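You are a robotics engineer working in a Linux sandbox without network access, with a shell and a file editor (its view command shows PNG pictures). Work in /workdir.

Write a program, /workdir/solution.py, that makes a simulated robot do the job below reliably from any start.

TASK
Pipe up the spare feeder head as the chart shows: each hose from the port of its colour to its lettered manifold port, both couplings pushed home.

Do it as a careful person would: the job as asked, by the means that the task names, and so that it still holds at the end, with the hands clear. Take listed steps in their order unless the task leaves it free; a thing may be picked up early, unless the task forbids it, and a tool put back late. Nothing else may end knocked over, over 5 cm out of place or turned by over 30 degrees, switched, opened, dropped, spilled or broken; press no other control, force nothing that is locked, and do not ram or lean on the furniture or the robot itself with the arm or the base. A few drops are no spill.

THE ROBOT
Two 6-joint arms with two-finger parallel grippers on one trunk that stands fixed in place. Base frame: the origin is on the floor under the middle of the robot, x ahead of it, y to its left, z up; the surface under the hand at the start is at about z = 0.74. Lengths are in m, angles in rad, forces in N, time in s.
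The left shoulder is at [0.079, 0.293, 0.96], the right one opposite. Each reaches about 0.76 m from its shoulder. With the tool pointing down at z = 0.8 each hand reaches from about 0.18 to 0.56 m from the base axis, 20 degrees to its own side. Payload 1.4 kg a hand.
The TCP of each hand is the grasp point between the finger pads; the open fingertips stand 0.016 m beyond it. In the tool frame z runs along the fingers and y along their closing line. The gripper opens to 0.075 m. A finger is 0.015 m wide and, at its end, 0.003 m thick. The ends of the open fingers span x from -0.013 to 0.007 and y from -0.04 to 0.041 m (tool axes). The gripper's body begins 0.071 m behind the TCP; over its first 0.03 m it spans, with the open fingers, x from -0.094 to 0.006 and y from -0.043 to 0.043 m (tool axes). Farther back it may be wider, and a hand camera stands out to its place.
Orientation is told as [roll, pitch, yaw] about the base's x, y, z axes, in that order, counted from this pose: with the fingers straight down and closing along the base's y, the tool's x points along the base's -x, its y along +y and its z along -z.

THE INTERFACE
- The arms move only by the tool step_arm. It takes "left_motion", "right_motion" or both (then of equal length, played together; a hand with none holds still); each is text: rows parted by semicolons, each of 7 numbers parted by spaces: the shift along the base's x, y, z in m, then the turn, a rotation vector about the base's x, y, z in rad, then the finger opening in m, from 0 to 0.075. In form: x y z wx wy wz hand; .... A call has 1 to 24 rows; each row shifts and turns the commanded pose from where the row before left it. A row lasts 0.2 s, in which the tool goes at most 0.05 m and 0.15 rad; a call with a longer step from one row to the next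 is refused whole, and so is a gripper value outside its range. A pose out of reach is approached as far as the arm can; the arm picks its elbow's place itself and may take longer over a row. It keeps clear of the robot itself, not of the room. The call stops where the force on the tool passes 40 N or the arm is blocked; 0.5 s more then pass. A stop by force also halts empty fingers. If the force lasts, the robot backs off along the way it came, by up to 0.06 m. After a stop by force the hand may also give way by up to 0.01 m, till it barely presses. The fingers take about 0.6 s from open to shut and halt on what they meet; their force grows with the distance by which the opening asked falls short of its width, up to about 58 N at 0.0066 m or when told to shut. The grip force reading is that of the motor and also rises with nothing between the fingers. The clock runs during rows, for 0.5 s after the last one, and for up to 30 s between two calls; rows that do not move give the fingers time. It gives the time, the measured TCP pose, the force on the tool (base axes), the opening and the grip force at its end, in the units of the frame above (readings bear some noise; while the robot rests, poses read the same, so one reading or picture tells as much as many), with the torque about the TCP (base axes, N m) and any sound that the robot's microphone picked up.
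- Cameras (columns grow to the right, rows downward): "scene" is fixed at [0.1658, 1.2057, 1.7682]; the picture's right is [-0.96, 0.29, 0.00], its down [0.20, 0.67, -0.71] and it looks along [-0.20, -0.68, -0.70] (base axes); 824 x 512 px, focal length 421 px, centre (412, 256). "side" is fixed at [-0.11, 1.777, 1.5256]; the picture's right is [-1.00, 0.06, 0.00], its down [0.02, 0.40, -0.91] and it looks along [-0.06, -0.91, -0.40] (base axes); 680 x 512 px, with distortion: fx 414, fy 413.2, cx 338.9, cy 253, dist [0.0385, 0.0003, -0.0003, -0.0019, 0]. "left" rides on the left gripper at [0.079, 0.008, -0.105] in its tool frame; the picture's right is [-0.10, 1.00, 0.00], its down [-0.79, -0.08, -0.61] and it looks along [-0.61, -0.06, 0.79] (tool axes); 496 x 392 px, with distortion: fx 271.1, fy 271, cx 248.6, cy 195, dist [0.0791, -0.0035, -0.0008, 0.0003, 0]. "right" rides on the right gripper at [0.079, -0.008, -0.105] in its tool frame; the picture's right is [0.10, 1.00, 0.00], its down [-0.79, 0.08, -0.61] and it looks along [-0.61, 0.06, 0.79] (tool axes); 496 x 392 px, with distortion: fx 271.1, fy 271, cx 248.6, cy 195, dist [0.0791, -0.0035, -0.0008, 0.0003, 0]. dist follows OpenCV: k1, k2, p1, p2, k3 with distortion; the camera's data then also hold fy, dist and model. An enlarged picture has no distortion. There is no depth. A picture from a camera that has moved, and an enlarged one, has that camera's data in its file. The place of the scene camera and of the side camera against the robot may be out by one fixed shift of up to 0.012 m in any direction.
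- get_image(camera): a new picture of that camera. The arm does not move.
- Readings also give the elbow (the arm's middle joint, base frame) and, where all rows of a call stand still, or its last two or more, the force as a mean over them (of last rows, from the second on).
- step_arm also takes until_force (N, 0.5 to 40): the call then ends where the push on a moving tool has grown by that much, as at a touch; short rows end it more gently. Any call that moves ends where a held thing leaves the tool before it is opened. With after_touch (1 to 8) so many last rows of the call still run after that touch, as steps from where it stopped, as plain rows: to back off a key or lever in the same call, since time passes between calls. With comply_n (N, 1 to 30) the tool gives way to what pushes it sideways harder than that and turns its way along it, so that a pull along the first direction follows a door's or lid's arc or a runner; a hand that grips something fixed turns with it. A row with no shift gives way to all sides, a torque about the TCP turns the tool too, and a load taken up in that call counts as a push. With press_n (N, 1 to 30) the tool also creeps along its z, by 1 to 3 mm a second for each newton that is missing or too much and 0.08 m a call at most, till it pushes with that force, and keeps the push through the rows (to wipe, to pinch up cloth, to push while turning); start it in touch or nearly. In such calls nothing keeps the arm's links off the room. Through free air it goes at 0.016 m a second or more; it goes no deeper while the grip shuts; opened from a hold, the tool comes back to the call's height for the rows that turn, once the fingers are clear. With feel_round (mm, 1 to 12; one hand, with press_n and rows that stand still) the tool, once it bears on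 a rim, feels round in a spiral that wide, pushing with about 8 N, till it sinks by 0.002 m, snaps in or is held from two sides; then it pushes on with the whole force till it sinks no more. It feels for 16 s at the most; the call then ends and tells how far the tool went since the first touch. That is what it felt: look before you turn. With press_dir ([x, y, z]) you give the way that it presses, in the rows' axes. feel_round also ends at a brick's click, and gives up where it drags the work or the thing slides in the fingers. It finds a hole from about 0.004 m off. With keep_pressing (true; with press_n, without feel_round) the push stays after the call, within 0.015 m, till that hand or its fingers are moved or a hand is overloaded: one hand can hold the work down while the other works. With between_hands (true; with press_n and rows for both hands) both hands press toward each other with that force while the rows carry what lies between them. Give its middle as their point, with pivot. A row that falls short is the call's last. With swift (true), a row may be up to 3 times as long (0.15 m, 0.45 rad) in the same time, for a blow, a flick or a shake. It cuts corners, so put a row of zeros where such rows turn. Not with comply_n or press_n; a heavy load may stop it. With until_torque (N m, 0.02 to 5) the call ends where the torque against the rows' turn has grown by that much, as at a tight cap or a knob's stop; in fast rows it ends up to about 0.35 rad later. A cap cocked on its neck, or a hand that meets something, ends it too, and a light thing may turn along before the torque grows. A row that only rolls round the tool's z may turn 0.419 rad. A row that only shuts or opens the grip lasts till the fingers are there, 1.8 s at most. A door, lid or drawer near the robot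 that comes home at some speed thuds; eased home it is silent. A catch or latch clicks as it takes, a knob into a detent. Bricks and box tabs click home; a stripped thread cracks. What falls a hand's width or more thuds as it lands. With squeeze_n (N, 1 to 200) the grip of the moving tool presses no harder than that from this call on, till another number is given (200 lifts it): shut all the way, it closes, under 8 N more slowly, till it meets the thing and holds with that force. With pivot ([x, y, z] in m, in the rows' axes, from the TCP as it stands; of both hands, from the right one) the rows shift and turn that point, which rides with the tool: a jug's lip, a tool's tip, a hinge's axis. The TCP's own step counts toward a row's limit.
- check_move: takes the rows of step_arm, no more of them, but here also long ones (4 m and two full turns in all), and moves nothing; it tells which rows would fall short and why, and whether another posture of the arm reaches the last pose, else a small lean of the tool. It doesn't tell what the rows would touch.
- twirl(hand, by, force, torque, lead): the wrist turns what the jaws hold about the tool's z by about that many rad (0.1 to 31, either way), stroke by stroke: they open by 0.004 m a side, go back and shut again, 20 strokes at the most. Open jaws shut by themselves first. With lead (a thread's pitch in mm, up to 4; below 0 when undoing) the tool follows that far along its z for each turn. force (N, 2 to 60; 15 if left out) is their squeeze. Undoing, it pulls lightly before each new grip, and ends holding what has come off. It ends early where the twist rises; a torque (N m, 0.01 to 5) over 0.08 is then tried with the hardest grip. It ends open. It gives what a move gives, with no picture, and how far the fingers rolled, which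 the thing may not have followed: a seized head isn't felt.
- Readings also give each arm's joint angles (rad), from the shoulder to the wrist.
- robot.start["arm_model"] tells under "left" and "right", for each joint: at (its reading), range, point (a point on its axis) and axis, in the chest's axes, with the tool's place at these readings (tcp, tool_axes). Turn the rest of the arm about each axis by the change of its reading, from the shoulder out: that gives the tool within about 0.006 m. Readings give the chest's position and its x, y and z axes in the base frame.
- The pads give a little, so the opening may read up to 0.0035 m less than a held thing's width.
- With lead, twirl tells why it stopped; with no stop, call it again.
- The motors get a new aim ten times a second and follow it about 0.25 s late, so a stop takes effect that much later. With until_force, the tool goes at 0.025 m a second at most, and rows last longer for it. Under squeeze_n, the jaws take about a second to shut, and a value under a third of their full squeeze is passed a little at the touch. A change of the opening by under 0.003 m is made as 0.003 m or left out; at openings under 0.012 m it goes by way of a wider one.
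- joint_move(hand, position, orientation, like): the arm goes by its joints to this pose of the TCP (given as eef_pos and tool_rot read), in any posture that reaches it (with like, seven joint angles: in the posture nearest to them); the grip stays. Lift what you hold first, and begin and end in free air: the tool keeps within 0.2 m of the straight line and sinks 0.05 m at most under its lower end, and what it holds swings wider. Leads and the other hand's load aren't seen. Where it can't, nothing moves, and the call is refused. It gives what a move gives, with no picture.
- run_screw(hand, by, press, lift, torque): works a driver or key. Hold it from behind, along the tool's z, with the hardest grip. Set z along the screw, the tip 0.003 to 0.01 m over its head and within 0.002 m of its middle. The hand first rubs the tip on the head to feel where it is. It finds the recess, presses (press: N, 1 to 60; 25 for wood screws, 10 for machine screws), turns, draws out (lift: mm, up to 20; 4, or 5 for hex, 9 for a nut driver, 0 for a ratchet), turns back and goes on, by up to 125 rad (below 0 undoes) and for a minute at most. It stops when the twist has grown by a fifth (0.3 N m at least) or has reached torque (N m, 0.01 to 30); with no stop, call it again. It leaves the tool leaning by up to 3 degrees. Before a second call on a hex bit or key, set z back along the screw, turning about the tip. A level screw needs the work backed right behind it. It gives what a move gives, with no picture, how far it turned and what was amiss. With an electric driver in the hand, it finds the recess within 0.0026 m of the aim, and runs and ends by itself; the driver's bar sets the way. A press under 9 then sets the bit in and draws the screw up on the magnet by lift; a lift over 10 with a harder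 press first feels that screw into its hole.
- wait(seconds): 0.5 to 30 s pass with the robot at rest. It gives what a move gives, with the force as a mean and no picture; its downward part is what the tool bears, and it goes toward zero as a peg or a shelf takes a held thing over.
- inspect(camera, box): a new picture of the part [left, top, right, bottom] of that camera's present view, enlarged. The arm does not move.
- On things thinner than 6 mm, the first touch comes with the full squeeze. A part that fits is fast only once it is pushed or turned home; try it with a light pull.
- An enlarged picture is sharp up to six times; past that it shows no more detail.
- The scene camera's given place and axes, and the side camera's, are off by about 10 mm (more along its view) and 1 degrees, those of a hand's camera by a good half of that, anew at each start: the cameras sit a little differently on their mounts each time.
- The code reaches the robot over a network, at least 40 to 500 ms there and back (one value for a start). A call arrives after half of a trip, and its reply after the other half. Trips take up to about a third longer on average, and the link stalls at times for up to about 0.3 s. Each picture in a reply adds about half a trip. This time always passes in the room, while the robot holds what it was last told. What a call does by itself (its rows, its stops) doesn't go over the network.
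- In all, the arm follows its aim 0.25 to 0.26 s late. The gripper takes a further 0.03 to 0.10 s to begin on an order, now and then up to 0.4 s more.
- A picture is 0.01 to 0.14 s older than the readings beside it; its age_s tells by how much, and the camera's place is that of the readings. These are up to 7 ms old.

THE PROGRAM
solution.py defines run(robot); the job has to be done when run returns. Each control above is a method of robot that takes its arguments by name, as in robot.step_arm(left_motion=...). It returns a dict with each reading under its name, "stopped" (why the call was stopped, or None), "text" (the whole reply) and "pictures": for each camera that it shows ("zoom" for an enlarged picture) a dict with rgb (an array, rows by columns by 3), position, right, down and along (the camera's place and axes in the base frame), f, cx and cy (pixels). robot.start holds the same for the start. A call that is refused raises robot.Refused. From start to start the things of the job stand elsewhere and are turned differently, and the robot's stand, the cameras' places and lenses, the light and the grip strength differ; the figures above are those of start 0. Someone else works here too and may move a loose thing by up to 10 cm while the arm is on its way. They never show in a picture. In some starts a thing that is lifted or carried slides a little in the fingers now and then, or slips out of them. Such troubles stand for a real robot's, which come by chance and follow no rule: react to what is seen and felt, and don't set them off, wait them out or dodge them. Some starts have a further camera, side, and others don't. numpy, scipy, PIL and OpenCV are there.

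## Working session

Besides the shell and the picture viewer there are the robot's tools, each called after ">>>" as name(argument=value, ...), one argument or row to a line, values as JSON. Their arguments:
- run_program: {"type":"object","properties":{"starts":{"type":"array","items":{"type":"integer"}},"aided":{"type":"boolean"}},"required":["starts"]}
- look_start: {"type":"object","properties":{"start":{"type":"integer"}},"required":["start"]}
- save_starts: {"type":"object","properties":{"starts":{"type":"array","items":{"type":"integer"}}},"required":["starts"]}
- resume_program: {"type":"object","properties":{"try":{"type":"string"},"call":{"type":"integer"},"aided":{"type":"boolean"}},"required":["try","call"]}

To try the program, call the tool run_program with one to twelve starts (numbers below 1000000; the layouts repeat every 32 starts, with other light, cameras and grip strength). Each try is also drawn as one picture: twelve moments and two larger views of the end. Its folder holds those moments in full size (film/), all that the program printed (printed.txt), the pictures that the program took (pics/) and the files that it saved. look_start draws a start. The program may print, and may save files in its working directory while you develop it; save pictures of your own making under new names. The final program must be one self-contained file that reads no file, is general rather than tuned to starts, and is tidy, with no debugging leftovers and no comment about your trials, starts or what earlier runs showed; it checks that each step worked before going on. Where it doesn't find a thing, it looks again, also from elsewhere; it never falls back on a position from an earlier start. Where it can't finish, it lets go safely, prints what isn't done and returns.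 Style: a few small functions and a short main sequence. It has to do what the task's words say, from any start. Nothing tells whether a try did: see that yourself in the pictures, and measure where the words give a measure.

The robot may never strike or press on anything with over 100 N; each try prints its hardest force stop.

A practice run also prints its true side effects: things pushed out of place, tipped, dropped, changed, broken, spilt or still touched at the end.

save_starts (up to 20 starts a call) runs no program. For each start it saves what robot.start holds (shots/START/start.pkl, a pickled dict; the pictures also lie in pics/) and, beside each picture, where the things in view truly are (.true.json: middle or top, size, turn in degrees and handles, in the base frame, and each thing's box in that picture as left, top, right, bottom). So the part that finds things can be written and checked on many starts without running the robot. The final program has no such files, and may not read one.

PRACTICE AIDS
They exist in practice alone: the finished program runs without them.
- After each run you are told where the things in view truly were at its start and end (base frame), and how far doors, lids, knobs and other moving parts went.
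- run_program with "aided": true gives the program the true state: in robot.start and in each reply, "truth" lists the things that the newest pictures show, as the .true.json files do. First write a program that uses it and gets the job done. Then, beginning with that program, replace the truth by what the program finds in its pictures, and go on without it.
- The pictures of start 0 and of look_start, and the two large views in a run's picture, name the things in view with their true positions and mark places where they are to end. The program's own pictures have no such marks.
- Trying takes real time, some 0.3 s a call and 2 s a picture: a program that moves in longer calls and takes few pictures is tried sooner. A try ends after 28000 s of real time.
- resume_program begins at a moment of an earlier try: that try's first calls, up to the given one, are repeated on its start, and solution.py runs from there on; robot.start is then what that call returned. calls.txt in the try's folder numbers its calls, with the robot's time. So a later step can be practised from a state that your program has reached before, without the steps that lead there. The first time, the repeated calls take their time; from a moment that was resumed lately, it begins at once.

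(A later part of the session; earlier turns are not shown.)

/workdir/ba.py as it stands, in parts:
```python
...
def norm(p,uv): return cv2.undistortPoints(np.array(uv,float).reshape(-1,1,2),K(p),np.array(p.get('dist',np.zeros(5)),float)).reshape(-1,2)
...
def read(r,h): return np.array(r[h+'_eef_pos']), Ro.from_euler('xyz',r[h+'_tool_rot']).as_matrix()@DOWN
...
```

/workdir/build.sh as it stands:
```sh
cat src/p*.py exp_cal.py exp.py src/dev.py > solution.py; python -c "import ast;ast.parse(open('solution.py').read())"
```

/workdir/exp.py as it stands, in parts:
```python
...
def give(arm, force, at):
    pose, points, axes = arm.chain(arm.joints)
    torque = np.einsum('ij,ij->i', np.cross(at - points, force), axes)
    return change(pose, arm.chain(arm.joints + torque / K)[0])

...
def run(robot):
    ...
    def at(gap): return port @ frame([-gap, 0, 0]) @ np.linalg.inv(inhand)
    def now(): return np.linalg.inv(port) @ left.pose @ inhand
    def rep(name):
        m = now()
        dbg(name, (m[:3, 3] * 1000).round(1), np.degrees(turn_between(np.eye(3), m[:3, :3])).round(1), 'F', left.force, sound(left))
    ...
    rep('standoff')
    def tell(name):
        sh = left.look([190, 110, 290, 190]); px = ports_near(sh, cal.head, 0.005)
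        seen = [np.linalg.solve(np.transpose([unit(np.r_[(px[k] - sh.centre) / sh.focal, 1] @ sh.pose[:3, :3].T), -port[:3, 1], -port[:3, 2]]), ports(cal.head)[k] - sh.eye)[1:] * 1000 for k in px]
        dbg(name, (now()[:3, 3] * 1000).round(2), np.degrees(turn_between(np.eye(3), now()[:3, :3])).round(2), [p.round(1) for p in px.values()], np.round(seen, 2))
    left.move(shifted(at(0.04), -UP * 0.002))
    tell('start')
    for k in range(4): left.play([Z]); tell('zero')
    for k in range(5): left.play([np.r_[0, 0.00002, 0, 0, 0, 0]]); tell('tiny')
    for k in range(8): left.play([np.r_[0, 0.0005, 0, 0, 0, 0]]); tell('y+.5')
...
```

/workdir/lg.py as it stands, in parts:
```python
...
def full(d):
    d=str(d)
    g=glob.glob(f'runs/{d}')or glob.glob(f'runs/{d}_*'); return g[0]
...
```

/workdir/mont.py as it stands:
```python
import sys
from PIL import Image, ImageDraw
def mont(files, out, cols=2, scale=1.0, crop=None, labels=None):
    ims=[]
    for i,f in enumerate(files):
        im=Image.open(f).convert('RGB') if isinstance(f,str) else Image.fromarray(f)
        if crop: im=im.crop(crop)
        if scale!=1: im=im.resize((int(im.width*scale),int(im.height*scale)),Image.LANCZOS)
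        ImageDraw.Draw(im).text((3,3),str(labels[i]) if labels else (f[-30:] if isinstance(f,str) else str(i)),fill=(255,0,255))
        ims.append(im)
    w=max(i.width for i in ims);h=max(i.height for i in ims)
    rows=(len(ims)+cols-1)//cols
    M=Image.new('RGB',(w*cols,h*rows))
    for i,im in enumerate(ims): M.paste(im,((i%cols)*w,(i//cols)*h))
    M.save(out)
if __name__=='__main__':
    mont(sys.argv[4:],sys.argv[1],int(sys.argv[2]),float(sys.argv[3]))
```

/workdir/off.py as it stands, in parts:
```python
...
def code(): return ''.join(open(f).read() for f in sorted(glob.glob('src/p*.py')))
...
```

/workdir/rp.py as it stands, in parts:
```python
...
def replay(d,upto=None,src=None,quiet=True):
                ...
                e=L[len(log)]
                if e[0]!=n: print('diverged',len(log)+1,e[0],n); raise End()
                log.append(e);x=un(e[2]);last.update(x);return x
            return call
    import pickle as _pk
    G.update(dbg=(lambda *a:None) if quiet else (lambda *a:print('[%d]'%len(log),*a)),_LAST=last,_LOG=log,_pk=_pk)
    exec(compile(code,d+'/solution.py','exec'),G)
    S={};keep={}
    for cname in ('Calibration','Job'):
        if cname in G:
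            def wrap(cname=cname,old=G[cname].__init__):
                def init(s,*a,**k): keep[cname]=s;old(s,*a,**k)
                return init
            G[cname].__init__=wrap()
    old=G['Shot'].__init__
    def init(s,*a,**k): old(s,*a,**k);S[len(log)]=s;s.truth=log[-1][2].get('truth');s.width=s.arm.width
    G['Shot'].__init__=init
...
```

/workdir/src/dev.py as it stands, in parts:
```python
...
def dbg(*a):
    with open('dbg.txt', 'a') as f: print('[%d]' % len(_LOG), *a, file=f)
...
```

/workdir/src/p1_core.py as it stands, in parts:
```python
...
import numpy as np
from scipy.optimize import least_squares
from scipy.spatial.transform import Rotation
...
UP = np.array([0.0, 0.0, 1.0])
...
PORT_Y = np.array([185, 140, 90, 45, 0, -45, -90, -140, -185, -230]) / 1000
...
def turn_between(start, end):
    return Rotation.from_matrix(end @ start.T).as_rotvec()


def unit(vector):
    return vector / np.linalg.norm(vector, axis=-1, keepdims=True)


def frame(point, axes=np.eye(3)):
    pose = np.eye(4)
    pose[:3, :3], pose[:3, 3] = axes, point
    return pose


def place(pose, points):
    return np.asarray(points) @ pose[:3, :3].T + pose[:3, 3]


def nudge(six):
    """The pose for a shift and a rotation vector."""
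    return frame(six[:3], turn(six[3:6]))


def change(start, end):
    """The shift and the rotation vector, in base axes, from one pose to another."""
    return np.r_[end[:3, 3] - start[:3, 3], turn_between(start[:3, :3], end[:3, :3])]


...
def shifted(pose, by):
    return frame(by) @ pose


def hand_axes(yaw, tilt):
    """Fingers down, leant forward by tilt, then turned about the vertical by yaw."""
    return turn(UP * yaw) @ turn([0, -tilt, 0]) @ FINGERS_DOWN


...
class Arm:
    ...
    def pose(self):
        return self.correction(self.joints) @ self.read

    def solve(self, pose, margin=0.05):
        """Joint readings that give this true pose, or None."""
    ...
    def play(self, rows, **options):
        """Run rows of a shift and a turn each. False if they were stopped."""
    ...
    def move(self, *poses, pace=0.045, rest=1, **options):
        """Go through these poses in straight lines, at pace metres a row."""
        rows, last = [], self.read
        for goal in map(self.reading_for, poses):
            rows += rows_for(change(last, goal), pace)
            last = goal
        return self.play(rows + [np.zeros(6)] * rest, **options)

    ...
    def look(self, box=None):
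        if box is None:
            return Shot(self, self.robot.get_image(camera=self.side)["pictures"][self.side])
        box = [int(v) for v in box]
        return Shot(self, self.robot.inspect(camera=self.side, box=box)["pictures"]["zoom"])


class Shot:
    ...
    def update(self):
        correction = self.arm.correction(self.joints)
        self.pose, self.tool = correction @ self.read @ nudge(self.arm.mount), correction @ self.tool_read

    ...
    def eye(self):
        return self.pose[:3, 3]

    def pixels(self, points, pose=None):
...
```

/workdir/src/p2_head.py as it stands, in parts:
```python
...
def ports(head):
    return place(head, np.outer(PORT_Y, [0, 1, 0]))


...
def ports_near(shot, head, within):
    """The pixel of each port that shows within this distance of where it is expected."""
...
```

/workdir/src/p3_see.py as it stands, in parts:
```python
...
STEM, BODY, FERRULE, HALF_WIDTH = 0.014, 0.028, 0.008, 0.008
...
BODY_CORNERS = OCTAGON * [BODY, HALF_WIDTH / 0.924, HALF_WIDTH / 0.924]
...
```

```bash
cd /workdir && python lg.py 014 38 78 4 0.7 && python - <<'EOF'
s=open('exp.py').read()
i=s.index("    def tell(")
s=s[:i]+'''    def tell(name):
        dbg(name, (now()[:3, 3] * 1000).round(2), np.degrees(turn_between(np.eye(3), now()[:3, :3])).round(2))
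    left.move(shifted(at(0.04), -UP * 0.002))
    tell('start')
    for size, n in ((0.00002, 24), (0.00005, 10), (0.0001, 5), (0.0002, 10)):
        for sign in (1, 1, 1, 1, -1, -1, -1, -1):
            left.play([np.r_[0, size * sign, 0, 0, 0, 0]] * n); tell((size * 1000, round(size * n * sign * 1000, 2)))
'''
open('exp.py','w').write(s)
EOF
sh build.sh
```

```text
(no output)
```

View /workdir/v/a.png

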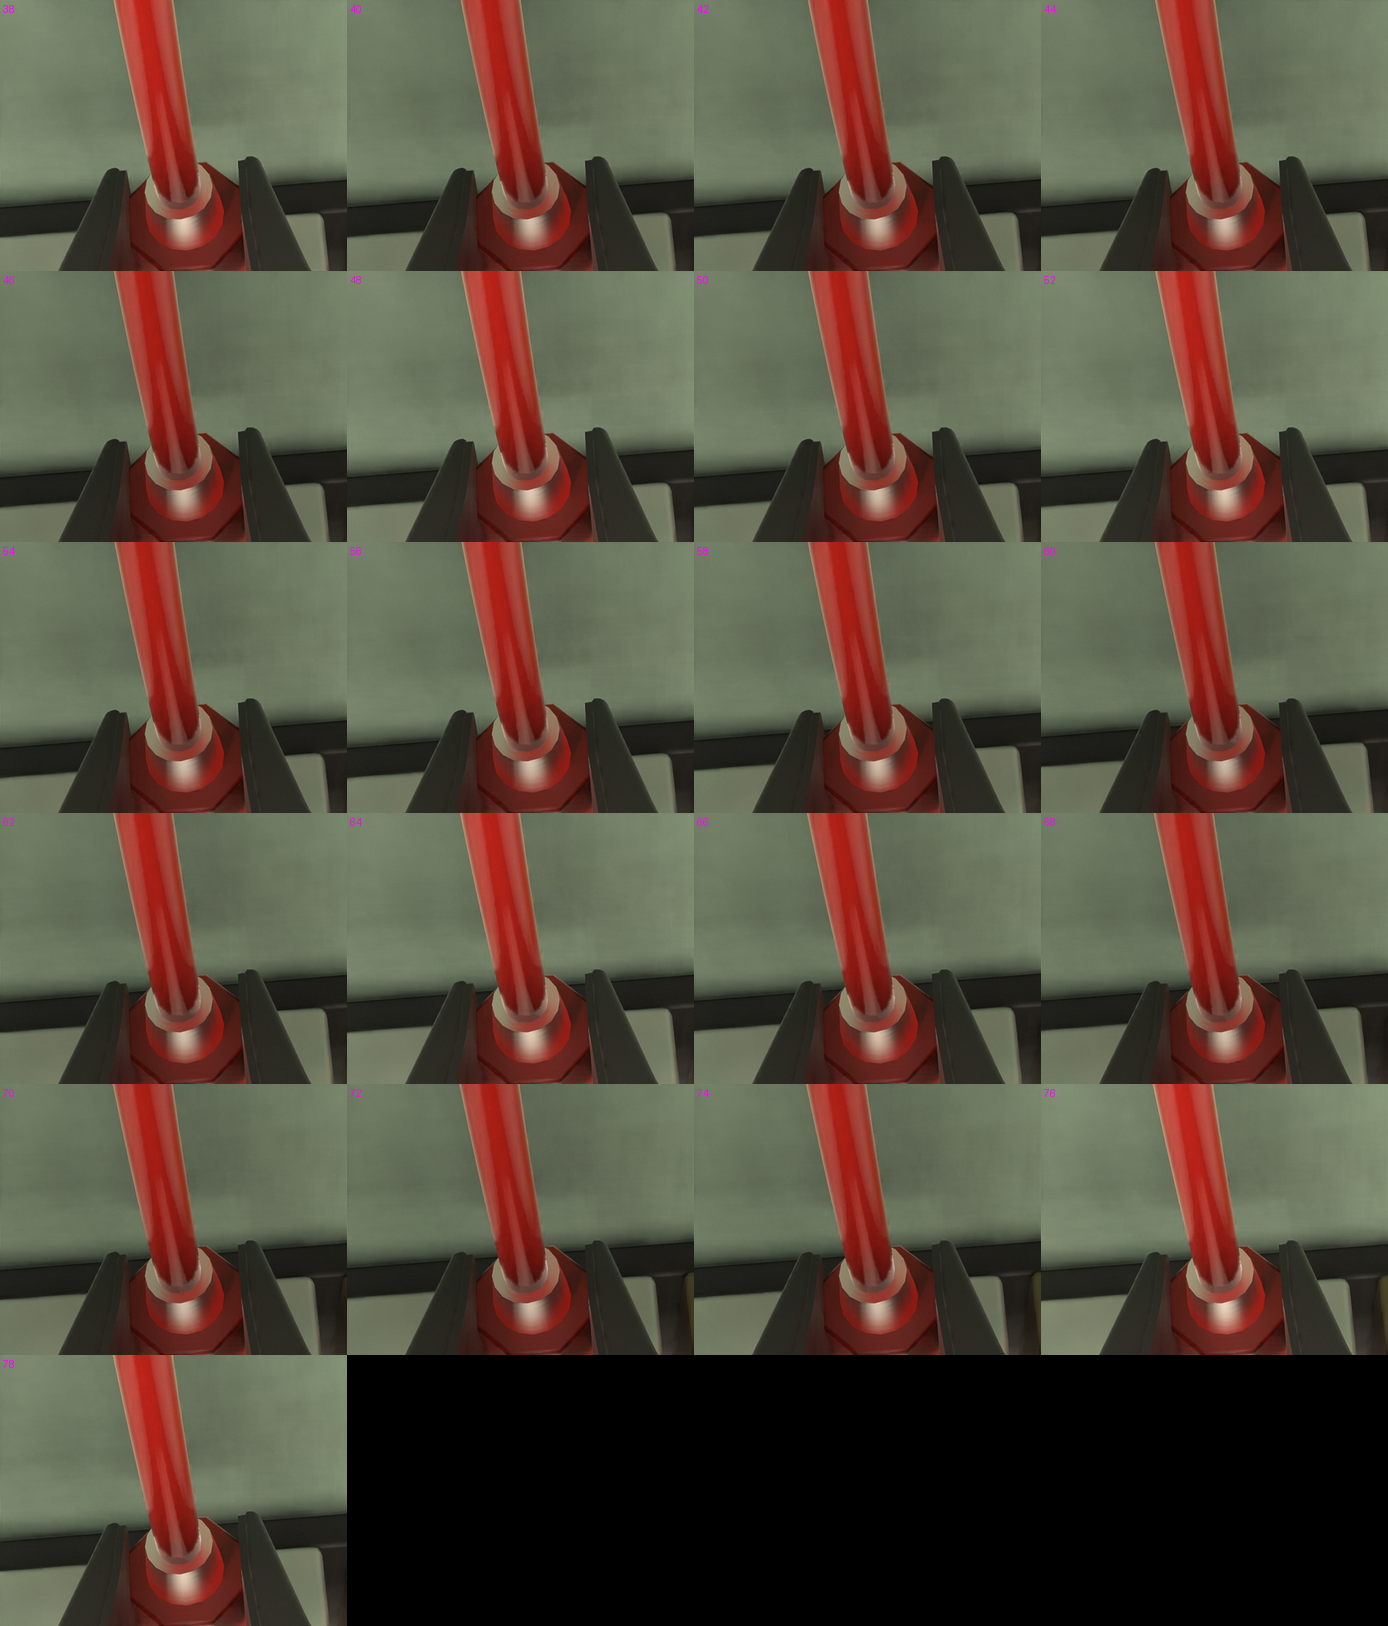

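>>> resume_program(
  try="012_start14",
  call=36,
)

```text
start 14: the program ran to its end; ended at 176 s after 33 calls; force stops 0; side effects: red hose b is still touched; picture: runs/015_start14/film.png
truly, at the start (base frame, m): green hose middle [0.402, 0.536, 0.744]; green coupling middle [0.525, 0.569, 0.748], turned -89.0 degrees; green coupling middle [0.526, 0.509, 0.748], turned -89.0 degrees; red hose middle [0.295, 0.355, 0.744]; red coupling middle [0.423, 0.363, 0.748], turned -100.0 degrees; red coupling middle [0.412, 0.304, 0.748], turned -100.0 degrees; blue hose middle [0.625, 0.292, 0.744]; blue coupling middle [0.651, 0.168, 0.748], turned 178.0 degrees; blue coupling middle [0.591, 0.169, 0.748], turned 178.0 degrees; yellow hose middle [0.34, -0.167, 0.744]; yellow coupling middle [0.442, -0.09, 0.748], turned -67.0 degrees; yellow coupling middle [0.465, -0.145, 0.748], turned -67.0 degrees; white hose middle [0.569, -0.218, 0.744]; white coupling middle [0.673, -0.144, 0.748], turned -68.0 degrees; white coupling middle [0.695, -0.199, 0.748], turned -68.0 degrees; end cone middle [0.483, -0.605, 0.751], turned -90.0 degrees
truly, at the end (base frame, m): green hose middle [0.402, 0.536, 0.744]; green coupling middle [0.525, 0.569, 0.748], turned -89.0 degrees; green coupling middle [0.526, 0.509, 0.748], turned -89.0 degrees; red hose middle [0.313, 0.302, 0.752]; red coupling middle [0.431, 0.365, 0.748], turned -78.0 degrees; red coupling middle [0.438, 0.263, 0.78], turned -89.0 degrees; blue hose middle [0.625, 0.292, 0.744]; blue coupling middle [0.651, 0.168, 0.748], turned 178.0 degrees; blue coupling middle [0.591, 0.169, 0.748], turned 178.0 degrees; yellow hose middle [0.34, -0.167, 0.744]; yellow coupling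 middle [0.442, -0.09, 0.748], turned -67.0 degrees; yellow coupling middle [0.465, -0.145, 0.748], turned -67.0 degrees; white hose middle [0.569, -0.218, 0.744]; white coupling middle [0.673, -0.144, 0.748], turned -68.0 degrees; white coupling middle [0.695, -0.199, 0.748], turned -68.0 degrees; hose chart middle [0.808, 0.155, 0.873], turned -94.0 degrees
```

```bash
cd /workdir && tail -n 34 runs/015_start14/dbg.txt | cut -c1-200
```

```text
[37] start [-39.9    0.01  -2.41] [-0.14 -0.01  0.42]
[38] (0.02, 0.48) [-39.58  -0.01  -2.27] [-0.14 -0.12  0.37]
[39] (0.02, 0.48) [-39.48  -0.01  -2.26] [-0.14 -0.12  0.37]
[40] (0.02, 0.48) [-39.39  -0.01  -2.37] [-0.14 -0.12  0.37]
[41] (0.02, 0.48) [-39.39  -0.01  -2.37] [-0.14 -0.12  0.37]
[42] (0.02, -0.48) [-39.39  -0.01  -2.37] [-0.14 -0.12  0.37]
[43] (0.02, -0.48) [-39.39  -0.01  -2.47] [-0.14 -0.12  0.37]
[44] (0.02, -0.48) [-39.39  -0.11  -2.46] [-0.14 -0.12  0.37]
[45] (0.02, -0.48) [-39.38  -0.11  -2.47] [-0.14 -0.12  0.37]
[46] (0.05, 0.5) [-35.11   0.86  -0.12] [-0.23 -0.53  0.54]
[47] (0.05, 0.5) [-35.95   3.39  -1.01] [-0.14 -0.3   0.88]
[48] (0.05, 0.5) [-35.84   4.29  -0.63] [-0.14 -0.24  0.88]
[49] (0.05, 0.5) [-35.93   5.13  -0.2 ] [-0.14 -0.3   1.  ]
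[50] (0.05, -0.5) [-36.35   3.86  -0.61] [-0.14 -0.24  0.82]
[51] (0.05, -0.5) [-36.85   2.78  -0.63] [-0.14 -0.24  0.6 ]
[52] (0.05, -0.5) [-36.86   1.12  -0.52] [-0.14 -0.24  0.42]
[53] (0.05, -0.5) [-35.44   0.14   0.34] [-0.13 -0.41  0.42]
[54] (0.1, 0.5) [-36.36   1.04  -0.43] [-0.14 -0.24  0.48]
[55] (0.1, 0.5) [-35.84   1.15   0.19] [-0.14 -0.3   0.48]
[56] (0.1, 0.5) [-35.84   1.8   -0.11] [-0.14 -0.3   0.6 ]
[57] (0.1, 0.5) [-37.28   1.04  -0.66] [-0.14 -0.13  0.48]
[58] (0.1, -0.5) [-38.28   1.39  -1.69] [ 0.2  -0.12  0.51]
[59] (0.1, -0.5) [-36.03   1.95  -0.34] [ 0.2  -0.29  0.62]
[60] (0.1, -0.5) [-35.12   1.21   0.21] [ 0.21 -0.41  0.51]
[61] (0.1, -0.5) [-35.65   0.36  -0.14] [ 0.2  -0.29  0.39]
[62] (0.2, 2.0) [-36.87   2.14  -0.67] [ 0.2  -0.18  0.62]
[63] (0.2, 2.0) [-35.72   3.9   -0.24] [ 0.2  -0.3   0.79]
[64] (0.2, 2.0) [-36.23   6.27  -0.65] [ 0.29 -0.24  0.97]
[65] (0.2, 2.0) [-36.12   8.67  -0.46] [ 0.34 -0.19  0.99]
[66] (0.2, -2.0) [-36.33   6.78  -0.64] [ 0.34 -0.25  0.77]
[67] (0.2, -2.0) [-36.64   5.96  -0.33] [ 0.34 -0.25  0.7 ]
[68] (0.2, -2.0) [-36.43   1.91  -0.04] [ 0.29 -0.3   0.28]
[69] (0.2, -2.0) [-34.92   0.63   0.2 ] [ 0.3  -0.41  0.28]
[69] real 152 cpu 9
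```

```bash
cd /workdir && python - <<'EOF'
s=open('exp.py').read()
i=s.index("    def tell(")
s=s[:i]+'''    def tell(name):
        sh = left.look([185, 150, 305, 246]); px = ports_near(sh, cal.head, 0.006)
        seen = [np.linalg.solve(np.transpose([unit(np.r_[(px[k] - sh.centre) / sh.focal, 1] @ sh.pose[:3, :3].T), -port[:3, 1], -port[:3, 2]]), ports(cal.head)[k] - sh.eye)[1:] * 1000 for k in px]
        dbg(name, (now()[:3, 3] * 1000).round(2), np.degrees(turn_between(np.eye(3), now()[:3, :3])).round(2), list(px), np.round(seen, 2))
    left.move(shifted(at(0.045), -UP * 0.004))
    tell('start')
    for axis in (1, 2):
      for k in (1, 1, 1, 1, 1, 1, -1, -1, -1, -1, -1, -1, -1, -1, 1, 1):
        left.play([np.eye(6)[axis] * 0.001 * k * (1 if axis == 1 else -1)]); tell((axis, k))
'''
open('exp.py','w').write(s)
EOF
sh build.sh
```

```text
(no output)
```

>>> resume_program(
  try="012_start14",
  call=36,
)

```text
start 14: the program ran to its end; ended at 115 s after 66 calls; force stops 0; side effects: red hose b is still touched; picture: runs/016_start14/film.png
truly, at the start (base frame, m): green hose middle [0.402, 0.536, 0.744]; green coupling middle [0.525, 0.569, 0.748], turned -89.0 degrees; green coupling middle [0.526, 0.509, 0.748], turned -89.0 degrees; red hose middle [0.295, 0.355, 0.744]; red coupling middle [0.423, 0.363, 0.748], turned -100.0 degrees; red coupling middle [0.412, 0.304, 0.748], turned -100.0 degrees; blue hose middle [0.625, 0.292, 0.744]; blue coupling middle [0.651, 0.168, 0.748], turned 178.0 degrees; blue coupling middle [0.591, 0.169, 0.748], turned 178.0 degrees; yellow hose middle [0.34, -0.167, 0.744]; yellow coupling middle [0.442, -0.09, 0.748], turned -67.0 degrees; yellow coupling middle [0.465,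 -0.145, 0.748], turned -67.0 degrees; white hose middle [0.569, -0.218, 0.744]; white coupling middle [0.673, -0.144, 0.748], turned -68.0 degrees; white coupling middle [0.695, -0.199, 0.748], turned -68.0 degrees; end cone middle [0.483, -0.605, 0.751], turned -90.0 degrees
truly, at the end (base frame, m): green hose middle [0.402, 0.536, 0.744]; green coupling middle [0.525, 0.569, 0.748], turned -89.0 degrees; green coupling middle [0.526, 0.509, 0.748], turned -89.0 degrees; red hose middle [0.309, 0.304, 0.751]; red coupling middle [0.431, 0.365, 0.748], turned -78.0 degrees; red coupling middle [0.431, 0.262, 0.778], turned -89.0 degrees; blue hose middle [0.625, 0.292, 0.744]; blue coupling middle [0.651, 0.168, 0.748], turned 178.0 degrees; blue coupling middle [0.591, 0.169, 0.748], turned 178.0 degrees; yellow hose middle [0.34, -0.167, 0.744]; yellow coupling middle [0.442, -0.09, 0.748], turned -67.0 degrees; yellow coupling middle [0.465, -0.145, 0.748], turned -67.0 degrees; white hose middle [0.569, -0.218, 0.744]; white coupling middle [0.673, -0.144, 0.748], turned -68.0 degrees; white coupling middle [0.695, -0.199, 0.748], turned -68.0 degrees; hose chart middle [0.808, 0.155, 0.873], turned -94.0 degrees
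```

```bash
cd /workdir && tail -n 34 runs/016_start14/dbg.txt | cut -c1-200;  python lg.py 016 38 42 3 1
```

```text
[38] start [-43.98  -0.61  -3.44] [ 0.3  -0.23  0.28] [] []
[40] (1, 1) [-42.77   1.02  -3.48] [ 0.21 -0.18  0.39] [] []
[42] (1, 1) [-42.64   2.61  -3.23] [ 0.2  -0.29  0.62] [] []
[44] (1, 1) [-41.54   3.77  -2.84] [ 0.2  -0.29  0.79] [2] [[ 1.12 -1.43]]
[46] (1, 1) [-41.11   4.13  -2.39] [ 0.21 -0.41  0.91] [2] [[ 1.13 -1.15]]
[48] (1, 1) [-41.01   5.34  -2.49] [ 0.3  -0.41  0.97] [2] [[ 1.16 -1.03]]
[50] (1, 1) [-41.1    6.53  -2.69] [ 0.3  -0.41  0.97] [2] [[ 1.08 -1.13]]
[52] (1, -1) [-40.48   5.6   -2.14] [ 0.3  -0.53  0.85] [2] [[ 0.15 -1.15]]
[54] (1, -1) [-40.59   4.4   -2.24] [ 0.29 -0.53  0.63] [2] [[-0.86 -1.1 ]]
[56] (1, -1) [-40.81   4.02  -2.69] [ 0.3  -0.41  0.62] [2] [[-0.87 -1.39]]
[58] (1, -1) [-40.72   1.84  -2.28] [ 0.3  -0.41  0.39] [2] [[-0.97 -1.  ]]
[60] (1, -1) [-40.43   0.69  -2.7 ] [ 0.3  -0.41  0.28] [] []
[62] (1, -1) [-39.62  -0.9   -2.05] [ 0.3  -0.52  0.28] [] []
[64] (1, -1) [-40.04  -1.63  -1.71] [ 0.3  -0.4   0.16] [] []
[66] (1, -1) [-40.25  -2.83  -2.01] [ 0.3  -0.4   0.17] [] []
[68] (1, 1) [-40.55  -1.86  -1.79] [ 0.31 -0.4   0.34] [] []
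[70] (1, 1) [-40.44  -0.71  -1.9 ] [ 0.31 -0.4   0.45] [] []
[72] (2, 1) [-40.35  -0.42  -2.34] [ 0.3  -0.29  0.45] [] []
[74] (2, 1) [-40.78  -0.07  -2.89] [ 0.31 -0.17  0.56] [] []
[76] (2, 1) [-41.5    0.08  -4.86] [0.3  0.   0.45] [] []
[78] (2, 1) [-41.19  -0.42  -5.63] [ 0.3  -0.11  0.45] [] []
[80] (2, 1) [-41.7    0.12  -7.15] [ 0.3  -0.05  0.57] [] []
[82] (2, 1) [-41.31   0.07  -8.69] [0.3  0.   0.45] [] []
[84] (2, -1) [-41.19   0.52  -8.34] [ 0.3  -0.11  0.57] [] []
[86] (2, -1) [-40.79   0.87  -7.63] [ 0.31 -0.11  0.68] [] []
[88] (2, -1) [-40.36   0.58  -6.07] [ 0.31 -0.28  0.68] [] []
[90] (2, -1) [-40.76   0.32  -5.26] [ 0.31 -0.29  0.57] [] []
[92] (2, -1) [-40.85   0.33  -4.05] [ 0.31 -0.29  0.56] [] []
[94] (2, -1) [-40.86   0.32  -3.25] [ 0.31 -0.29  0.57] [] []
[96] (2, -1) [-41.05   0.23  -2.15] [ 0.31 -0.28  0.57] [] []
[98] (2, -1) [-40.96   0.22  -2.05] [ 0.31 -0.28  0.56] [] []
[100] (2, 1) [-40.86   0.22  -1.95] [ 0.31 -0.28  0.56] [] []
[102] (2, 1) [-40.95   0.13  -2.15] [ 0.31 -0.28  0.56] [] []
[102] real 127 cpu 10
```

View /workdir/v/a.png

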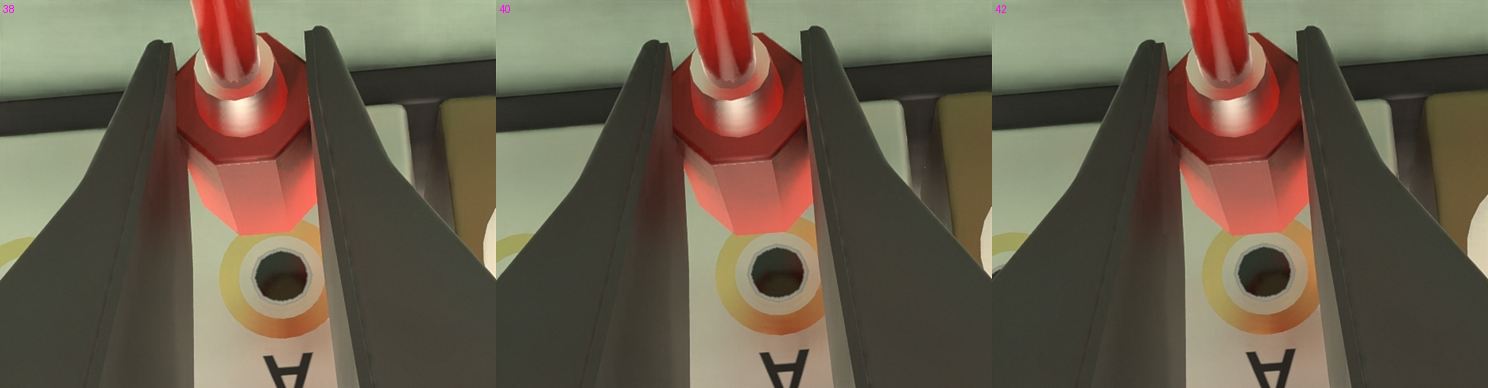

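```bash
cd /workdir
python - <<'EOF'
s=open('exp.py').read()
i=s.index("    def tell(")
s=s[:i]+'''    rng = np.random.default_rng(1)
    left.move(shifted(at(0.035), -UP * 0.0)); left.move(at(0.035)); left.look([185, 140, 305, 236])
    left.move(at(0.026), pace=0.004); left.move(at(0.021), pace=0.003); left.look([185, 140, 305, 236])
    for n in range(24):
        off = np.r_[0, 1.5 + rng.uniform(-1.5, 1.5), rng.uniform(-1.2, 1.2)] / 1000
        m = change(left.pose, shifted(at(0.0185), off)); m[3:] = 0
        left.play([m / 2] * 2); a = (now()[:3, 3] * 1000).round(1)
        push = give(left, np.array([2.2, 0, 0.]), place(left.pose @ inhand, [0.01, 0, 0]))
        left.play([push / 4] * 4); rep((n, a))
        left.look([185, 140, 305, 236])
        left.play([-push / 2] * 2 + [np.r_[-0.002, 0, 0, 0, 0, 0]])
    dbg(push)
'''
open('exp.py','w').write(s)
EOF
sh build.sh
```

```text
(no output)
```

>>> resume_program(
  try="012_start14",
  call=36,
  aided=true,
)

```text
start 14: the program ran to its end; ended at 185 s after 102 calls; force stops 0; side effects: red hose b is still touched; picture: runs/017_start14/film.png
truly, at the start (base frame, m): green hose middle [0.402, 0.536, 0.744]; green coupling middle [0.525, 0.569, 0.748], turned -89.0 degrees; green coupling middle [0.526, 0.509, 0.748], turned -89.0 degrees; red hose middle [0.295, 0.355, 0.744]; red coupling middle [0.423, 0.363, 0.748], turned -100.0 degrees; red coupling middle [0.412, 0.304, 0.748], turned -100.0 degrees; blue hose middle [0.625, 0.292, 0.744]; blue coupling middle [0.651, 0.168, 0.748], turned 178.0 degrees; blue coupling middle [0.591, 0.169, 0.748], turned 178.0 degrees; yellow hose middle [0.34, -0.167, 0.744]; yellow coupling middle [0.442, -0.09, 0.748],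 turned -67.0 degrees; yellow coupling middle [0.465, -0.145, 0.748], turned -67.0 degrees; white hose middle [0.569, -0.218, 0.744]; white coupling middle [0.673, -0.144, 0.748], turned -68.0 degrees; white coupling middle [0.695, -0.199, 0.748], turned -68.0 degrees; end cone middle [0.483, -0.605, 0.751], turned -90.0 degrees
truly, at the end (base frame, m): green hose middle [0.402, 0.536, 0.744]; green coupling middle [0.525, 0.569, 0.748], turned -89.0 degrees; green coupling middle [0.526, 0.509, 0.748], turned -89.0 degrees; red hose middle [0.323, 0.292, 0.753]; red coupling middle [0.434, 0.366, 0.748], turned -73.0 degrees; red coupling middle [0.452, 0.263, 0.779], turned -90.0 degrees; blue hose middle [0.625, 0.292, 0.744]; blue coupling middle [0.651, 0.168, 0.748], turned 178.0 degrees; blue coupling middle [0.591, 0.169, 0.748], turned 178.0 degrees; yellow hose middle [0.34, -0.167, 0.744]; yellow coupling middle [0.442, -0.09, 0.748], turned -67.0 degrees; yellow coupling middle [0.465, -0.145, 0.748], turned -67.0 degrees; white hose middle [0.569, -0.218, 0.744]; white coupling middle [0.673, -0.144, 0.748], turned -68.0 degrees; white coupling middle [0.695, -0.199, 0.748], turned -68.0 degrees; hose chart middle [0.808, 0.155, 0.873], turned -94.0 degrees
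```

```bash
cd /workdir && tail -n 26 runs/017_start14/dbg.txt | sed 's/array//;s/(\[\], None)//' | cut -c1-200;  python lg.py 017 38 70 4 0.8
```

```text
[44] (0, ([-18.7,   1.8,   1.2])) [-17.9   1.1   1.3] [-0. -0. -0.] F [-1.8  0.9 -1.2] 
[48] (1, ([-19.3,   1.1,   1.7])) [-18.2   0.5   2.4] [ 0.2  0.3 -0.1] F [-0.4  0.5 -1.9] 
[52] (2, ([-18.6,  -0.4,   0.8])) [-16.4   1.1   0.5] [0.4 0.1 0.1] F [-0.6  0.6 -1.7] 
[56] (3, ([-17.9,   2.3,   1.1])) [-17.6   1.7   1.8] [ 0.1 -0.  -0.2] F [-2.   0.2 -1.9] 
[60] (4, ([-18.4,   2. ,   0.1])) [-16.7   1.3   0.1] [-0.  -0.  -0.2] F [-4.6  0.5  2.5] 
[64] (5, ([-17.5,   1.7,   0.1])) [-17.    0.9   0.3] [-0.1 -0.6 -0.3] F [-1.7 -0.1 -0.4] 
[68] (6, ([-18.3,   1.5,   1.1])) [-17.6   2.5   1.8] [-0.   0.2 -0.1] F [-2.8 -0.2 -1. ] 
[72] (7, ([-19.9,   0.9,   0.1])) [-17.4   0.5   1.1] [ 0.  -0.  -0.1] F [-1.  -0.1 -0.7] 
[76] (8, ([-20.3,  -0.6,  -0.4])) [-17.3   0.2   1.1] [ 0.2 -0.3 -0. ] F [-1.  -0.5 -2.4] 
[80] (9, ([-18.6,  -0.4,   0.4])) [-16.    0.7   0.4] [ 0.2 -0.4  0.1] F [-2.4  0.2  1.1] 
[84] (10, ([-20.3,   2. ,  -1.8])) [-17.    1.9   0.5] [ 0.  -0.3  0. ] F [-0.6 -0.1 -2.5] 
[88] (11, ([-19.1,   1.8,   2.4])) [-18.7   1.5   2.9] [ 0.1  0.4 -0.1] F [ 0.   0.1 -1.3] 
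[92] (12, ([-18.9,   2.5,   1.2])) [-17.9   2.4   2. ] [-0.1  0.1  0.1] F [ 0.2  0.3 -1.9] 
[96] (13, ([-18.6,   1.6,   0.8])) [-17.3   1.6   1.5] [-0.1 -0.2 -0.1] F [-1.2 -0.2 -2.6] 
[100] (14, ([-18.2,   1.3,   1.3])) [-17.8   0.8   2.2] [ 0.   0.1 -0.1] F [-0.3  0.  -1.8] 
[104] (15, ([-19.4,   1.3,  -0. ])) [-16.    0.1   0.7] [ 0.2 -0.1 -0. ] F [-1.4  0.6  1.5] 
[108] (16, ([-17.9,   2.2,   1.3])) [-18.1   1.7   2. ] [ 0.2 -0.4  0.2] F [-1.6  0.3 -2. ] 
[112] (17, ([-19. ,   0.8,   1.3])) [-18.    2.3   2.1] [ 0.  -0.3  0.3] F [-1.3 -0.2 -1.7] 
[116] (18, ([-18.5,   0.5,   0.8])) [-17.4   0.7   1.4] [ 0.1 -0.3  0.1] F [ 0.3 -0.5 -0.7] 
[120] (19, ([-19.4,   1.4,  -0.1])) [-17.    1.2   0.9] [-0.  -0.4  0.2] F [-1.3  0.4 -1.3] 
[124] (20, ([-18.8,   2.1,   0.1])) [-17.4   1.9   1.4] [-0.  -0.4  0.3] F [-1.2  0.  -2.4] 
[128] (21, ([-20.1,   3.1,   0. ])) [-17.5   2.6   1.2] [-0.3 -0.7  0.3] F [-0.9  0.3 -1.7] 
[132] (22, ([-18.8,   2.6,   0.4])) [-17.    2.    0.7] [-0.3 -0.6  0.3] F [-0.3  0.1 -1.2] 
[136] (23, ([-19.4,   2. ,  -0.4])) [-17.1   1.9   1.6] [-0.2 -0.1  0.2] F [-0.2  0.2 -2.7] 
[138] [ 0.0099 -0.0007  0.0047 -0.0031 -0.0415  0.0025]
[138] real 250 cpu 13
```

View /workdir/v/a.png

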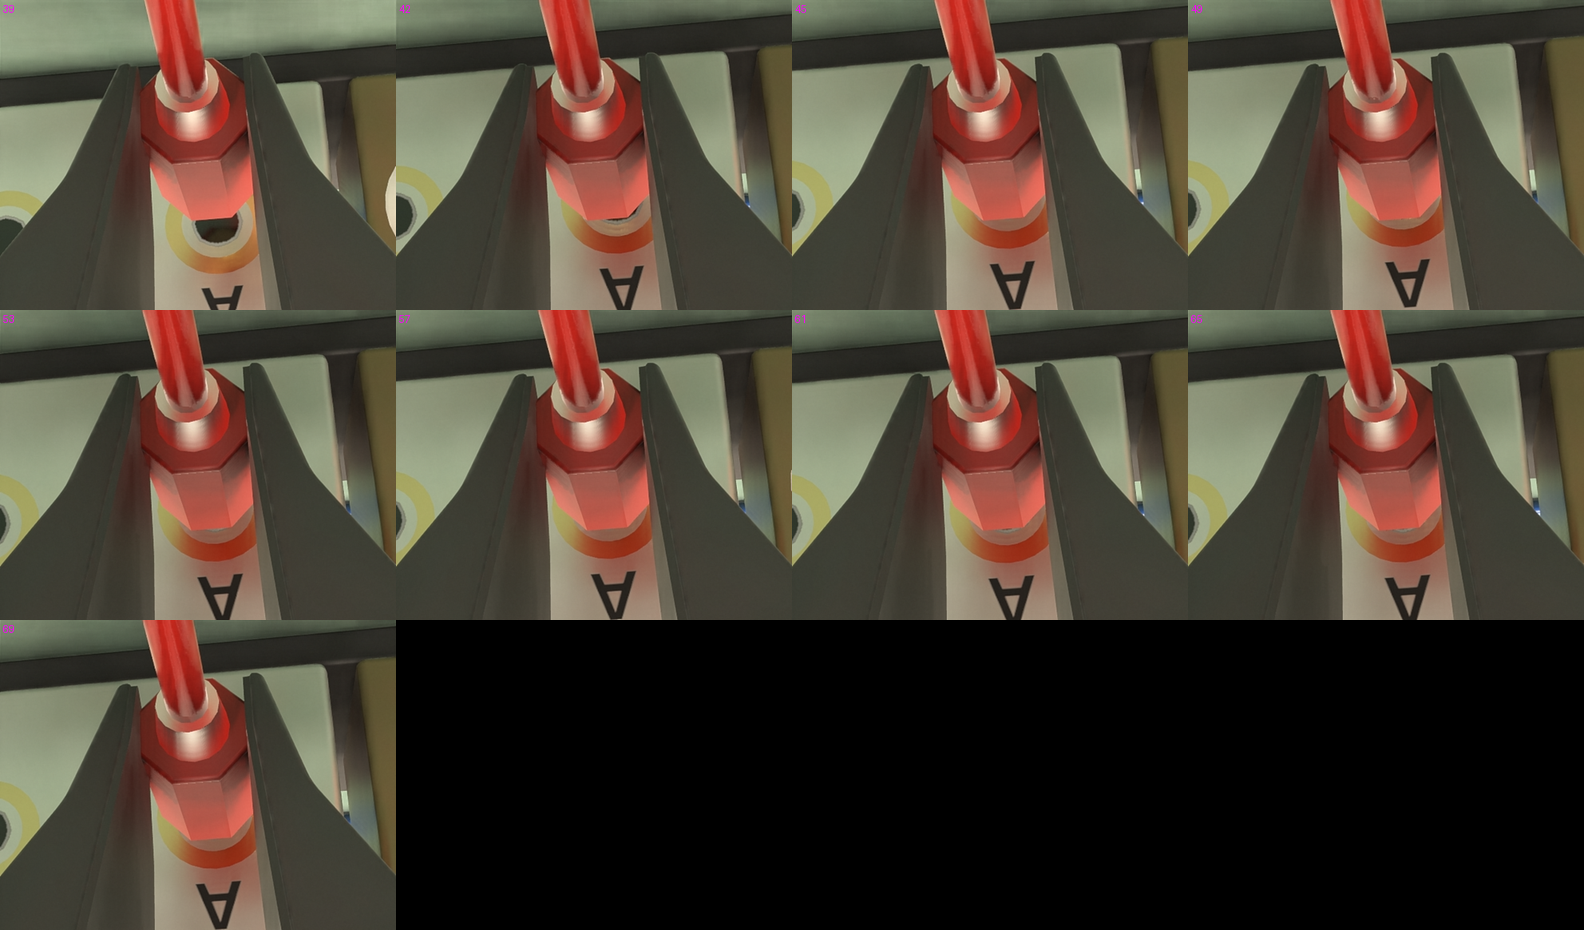

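```bash
cd /workdir && cat > src/p4_fit.py <<'EOF'

# ---------------------------------------------------------------- fitting outlines to close-ups

def pieces(corners, parts):
    """A line through these corners, cut into short pieces: (start, end) for each."""
    corners = np.asarray(corners, float)
    steps = np.linspace(0, len(corners) - 1, (len(corners) - 1) * parts + 1)
    points = np.transpose([np.interp(steps, np.arange(len(corners)), column) for column in corners.T])
    return np.stack([points[:-1], points[1:]], axis=1)


def arc(x, radius, half_angle, count):
    """Pieces of a circle round the x axis, to both sides of its top."""
    angles = np.radians(np.linspace(-half_angle, half_angle, count + 1))
    return pieces(np.c_[np.full(count + 1, x), radius * np.sin(angles), radius * np.cos(angles)], 1)


def fit_edges(shot, pose, edges, spread, image=None):
    """Shift and turn a pose, by about spread, till its edges lie on the picture's. Also gives how well they do."""
    image = np.sqrt(shot.rgb.astype(np.float32)) if image is None else image
    random, reach, total = np.random.default_rng(0), 90, np.zeros(6)
    for scale in (1.0, 0.25):
        def middles(six):
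            return shot.pixels(place(pose @ nudge(total + six), edges.mean(axis=1)))
        ends = shot.pixels(place(pose @ nudge(total), edges))
        normals = unit(ends[:, 1] - ends[:, 0])[:, ::-1] * [1, -1]
        slopes = np.array([((middles(1e-4 * step) - middles(0 * step)) * normals).sum(axis=1) / 1e-4 for step in np.eye(6)])
        across = np.arange(-reach, reach + 1)[:, None] * normals[:, None]
        profiles = np.mean([cv2.remap(image, np.float32(across + (ends[:, :1] * (1 - t) + ends[:, 1:] * t)), None,
                                      cv2.INTER_LINEAR, borderMode=cv2.BORDER_REPLICATE)
                            for t in np.linspace(0.1, 0.9, 7)], axis=0).reshape(len(edges), 2 * reach + 1, -1)
        contrast = np.linalg.norm(gaussian_filter1d(profiles, 1.3, axis=1, order=1), axis=2)
        contrast = contrast / (contrast + 0.25)
        tries = random.normal(size=(8000, 6)) * spread * scale
        for blur in np.geomspace(3 * scale + 0.5, 0.5, 12):
            at = np.clip(tries @ slopes + reach, 0, 2 * reach) + np.arange(len(edges)) * (2 * reach + 1)
            flat = gaussian_filter1d(contrast, blur, axis=1).ravel()
            fits = np.interp(at, np.arange(len(flat)), flat).mean(axis=1)
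            order = np.argsort(0.002 * (((total + tries) / spread) ** 2).sum(axis=1) - fits)
            best, fit = tries[order[0]], fits[order[0]]
            one, two, three = tries[order[random.integers(60, size=(3, 800))]]
            tries = np.vstack([tries[order[:60]], one + 0.5 * (two - three)])
        total = total + best
    return pose @ nudge(total), fit


FRONT, REAR = BODY_CORNERS[:8], BODY_CORNERS[8:]
HELD_EDGES = np.concatenate([pieces(FRONT[:4], 4), pieces(REAR[:4], 4), pieces(REAR[4:6], 3), pieces(REAR[6:], 3),
                             pieces([FRONT[1], REAR[1]], 3), pieces([FRONT[2], REAR[2]], 3),
                             arc(-BODY, 0.0055, 80, 6), arc(-BODY - FERRULE, 0.0045, 100, 8)])
EOF
sed -i 's/^from scipy.optimize import least_squares/from scipy.ndimage import gaussian_filter1d\nfrom scipy.optimize import least_squares/' src/p1_core.py
cat > t13.py <<'EOF'
from rp import *
import time,off
G0,S,keep,L=replay('017')
G={'dbg':off.dbg};exec(off.code(),G);globals().update({k:v for k,v in G.items() if k[0]!='_'})
cal=keep['Calibration'];port=cal.head@frame([0,PORT_Y[2],0])
ax = hand_axes(0, np.radians(30))
hold = frame(np.array([-0.0235, 0, -0.0075]) - ax @ [0.0065, 0, 0.015], ax)
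def draw(im,s,pose,edges,col=(0,255,255),z=2):
    for a,b in s.pixels(place(pose,edges)): cv2.line(im,tuple(np.int32((a+.5)*z*16-8)),tuple(np.int32((b+.5)*z*16-8)),col,1,cv2.LINE_AA,4)
ims=[]
for n in sorted(S):
    if n<39: continue
    s=S[n];t=time.time()
    c,f=fit_edges(s,s.tool@np.linalg.inv(hold),HELD_EDGES,np.r_[.003,.0007,.002,np.radians([1,6,1])])
    rings=np.concatenate([arc(0,.0075,50,8),arc(0,.011,55,10)])
    p,g=fit_edges(s,port,rings,np.r_[1e-6,.002,.002,1e-6,1e-6,1e-6])
    d=change(np.eye(4),hold@np.linalg.inv(s.tool)@c)*[1000,1000,1000,57.3,57.3,57.3]
    tip=place(np.linalg.inv(p)@c,[STEM,0,0])*1000
    print(n,d.round(1),round(f,2),(place(np.linalg.inv(port),p[:3,3])[1:]*1000).round(1),round(g,2),'tip',tip.round(2),'%.2f'%(time.time()-t))
    if len(ims)<3:
        im=cv2.resize(s.rgb,None,fx=2,fy=2,interpolation=cv2.INTER_CUBIC);draw(im,s,c,HELD_EDGES);draw(im,s,p,rings);ims.append(im[100:700,280:780])
mont(ims,'v/a.png',3,1)
EOF
python t13.py
```

```text
39 [ 1.7  0.   1.3 -0.2  1.6  0.4] 0.68 [-0.8 -1.3] 0.75 tip [-17.75   0.69   1.84] 0.14
42 [ 4.3 -0.3  1.4  0.3  0.7  0.2] 0.68 [ 0.7 -0.5] 0.78 tip [-2.78 -0.97  1.65] 0.16
45 [ 4.1 -0.6  1.1  0.2  0.7  0.2] 0.67 [ 0.4 -0.1] 0.76 tip [ 0.45 -0.09  1.72] 0.16
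49 [ 3.9 -0.1  1.2  0.   0.7  0.2] 0.68 [0.1 0.5] 0.77 tip [-0.04 -0.01  2.24] 0.15
53 [ 3.6 -0.2  1.   0.3  0.7  0.2] 0.68 [ 0.6 -0.1] 0.76 tip [1.49 0.02 0.85] 0.16
57 [4.2 0.1 1.  0.2 0.8 0.2] 0.68 [1.1 0.5] 0.76 tip [0.91 0.31 1.54] 0.13
61 [ 4.1 -0.3  1.   0.1  0.8  0.1] 0.68 [ 0.8 -0.1] 0.76 tip [ 1.64 -0.11  0.45] 0.16
65 [ 4.2 -0.1  1.2  0.1  0.5  0.2] 0.67 [0.4 0. ] 0.76 tip [ 1.46 -0.04  0.86] 0.13
69 [ 4.3 -0.4  1.  -0.   0.5  0.2] 0.68 [1.7 0.4] 0.76 tip [0.95 0.11 1.66] 0.10
73 [ 4.  -0.   1.   0.1  0.5  0.1] 0.68 [-0.2 -0.2] 0.77 tip [0.86 0.38 1.55] 0.10
77 [ 4.2 -0.1  1.2  0.4  0.6  0.1] 0.68 [0.1 0.3] 0.76 tip [ 1.07 -0.38  1.34] 0.11
81 [ 4.1 -0.2  0.6 -0.1  0.8  0.1] 0.69 [ 0.3 -0.2] 0.76 tip [ 2.29 -0.05  0.57] 0.12
85 [ 4.  -0.1  0.8  0.2  0.6  0.1] 0.68 [ 1.5 -0.2] 0.76 tip [ 1.26 -0.01  0.78] 0.11
89 [ 3.9 -0.2  0.8  0.1  0.7  0. ] 0.68 [0.8 0.2] 0.78 tip [-0.48  0.16  2.66] 0.11
93 [ 4.2 -0.3  1.   0.2  0.7  0. ] 0.68 [1.3 0.5] 0.77 tip [0.54 0.47 1.82] 0.11
97 [ 3.9 -0.4  0.5  0.1  0.8  0. ] 0.68 [ 0.7 -0.1] 0.77 tip [0.88 0.13 1.41] 0.11
101 [ 4.  -0.4  0.8  0.   0.9 -0.1] 0.68 [-0.3  0.4] 0.78 tip [0.41 0.26 1.77] 0.11
105 [ 4.3  0.3  0.8 -0.   0.8  0. ] 0.68 [0.1 0.1] 0.76 tip [ 2.55 -0.09  0.62] 0.11
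109 [ 3.8 -0.3  0.9  0.1  0.9 -0. ] 0.68 [0.6 0. ] 0.77 tip [-0.05  0.44  2.16] 0.10
113 [ 4.  -0.4  0.6  0.2  0.8  0. ] 0.67 [ 1.3 -0.1] 0.76 tip [0.21 0.34 2.08] 0.10
117 [ 3.5 -0.3  1.2  0.1  1.   0.1] 0.67 [-0.2  0.3] 0.77 tip [0.31 0.18 1.67] 0.10
121 [ 4.3 -0.3  0.7  0.3  0.7  0. ] 0.68 [0.7 0.2] 0.76 tip [ 1.51 -0.02  0.83] 0.10
125 [ 4.2 -0.1  1.1  0.3  0.7  0. ] 0.67 [1.2 0.4] 0.76 tip [1.06 0.29 1.56] 0.10
129 [ 4.1 -0.6  0.9  0.1  0.8 -0. ] 0.68 [1.4 0.1] 0.77 tip [0.86 0.37 1.47] 0.10
133 [ 4.3 -0.4  0.7 -0.   0.9 -0.1] 0.68 [ 1.4 -0.2] 0.76 tip [1.54 0.01 0.96] 0.10
137 [ 3.9 -0.3  0.5 -0.   1.1 -0.1] 0.68 [ 1.1 -0.1] 0.77 tip [1.07 0.2  1.41] 0.10
```

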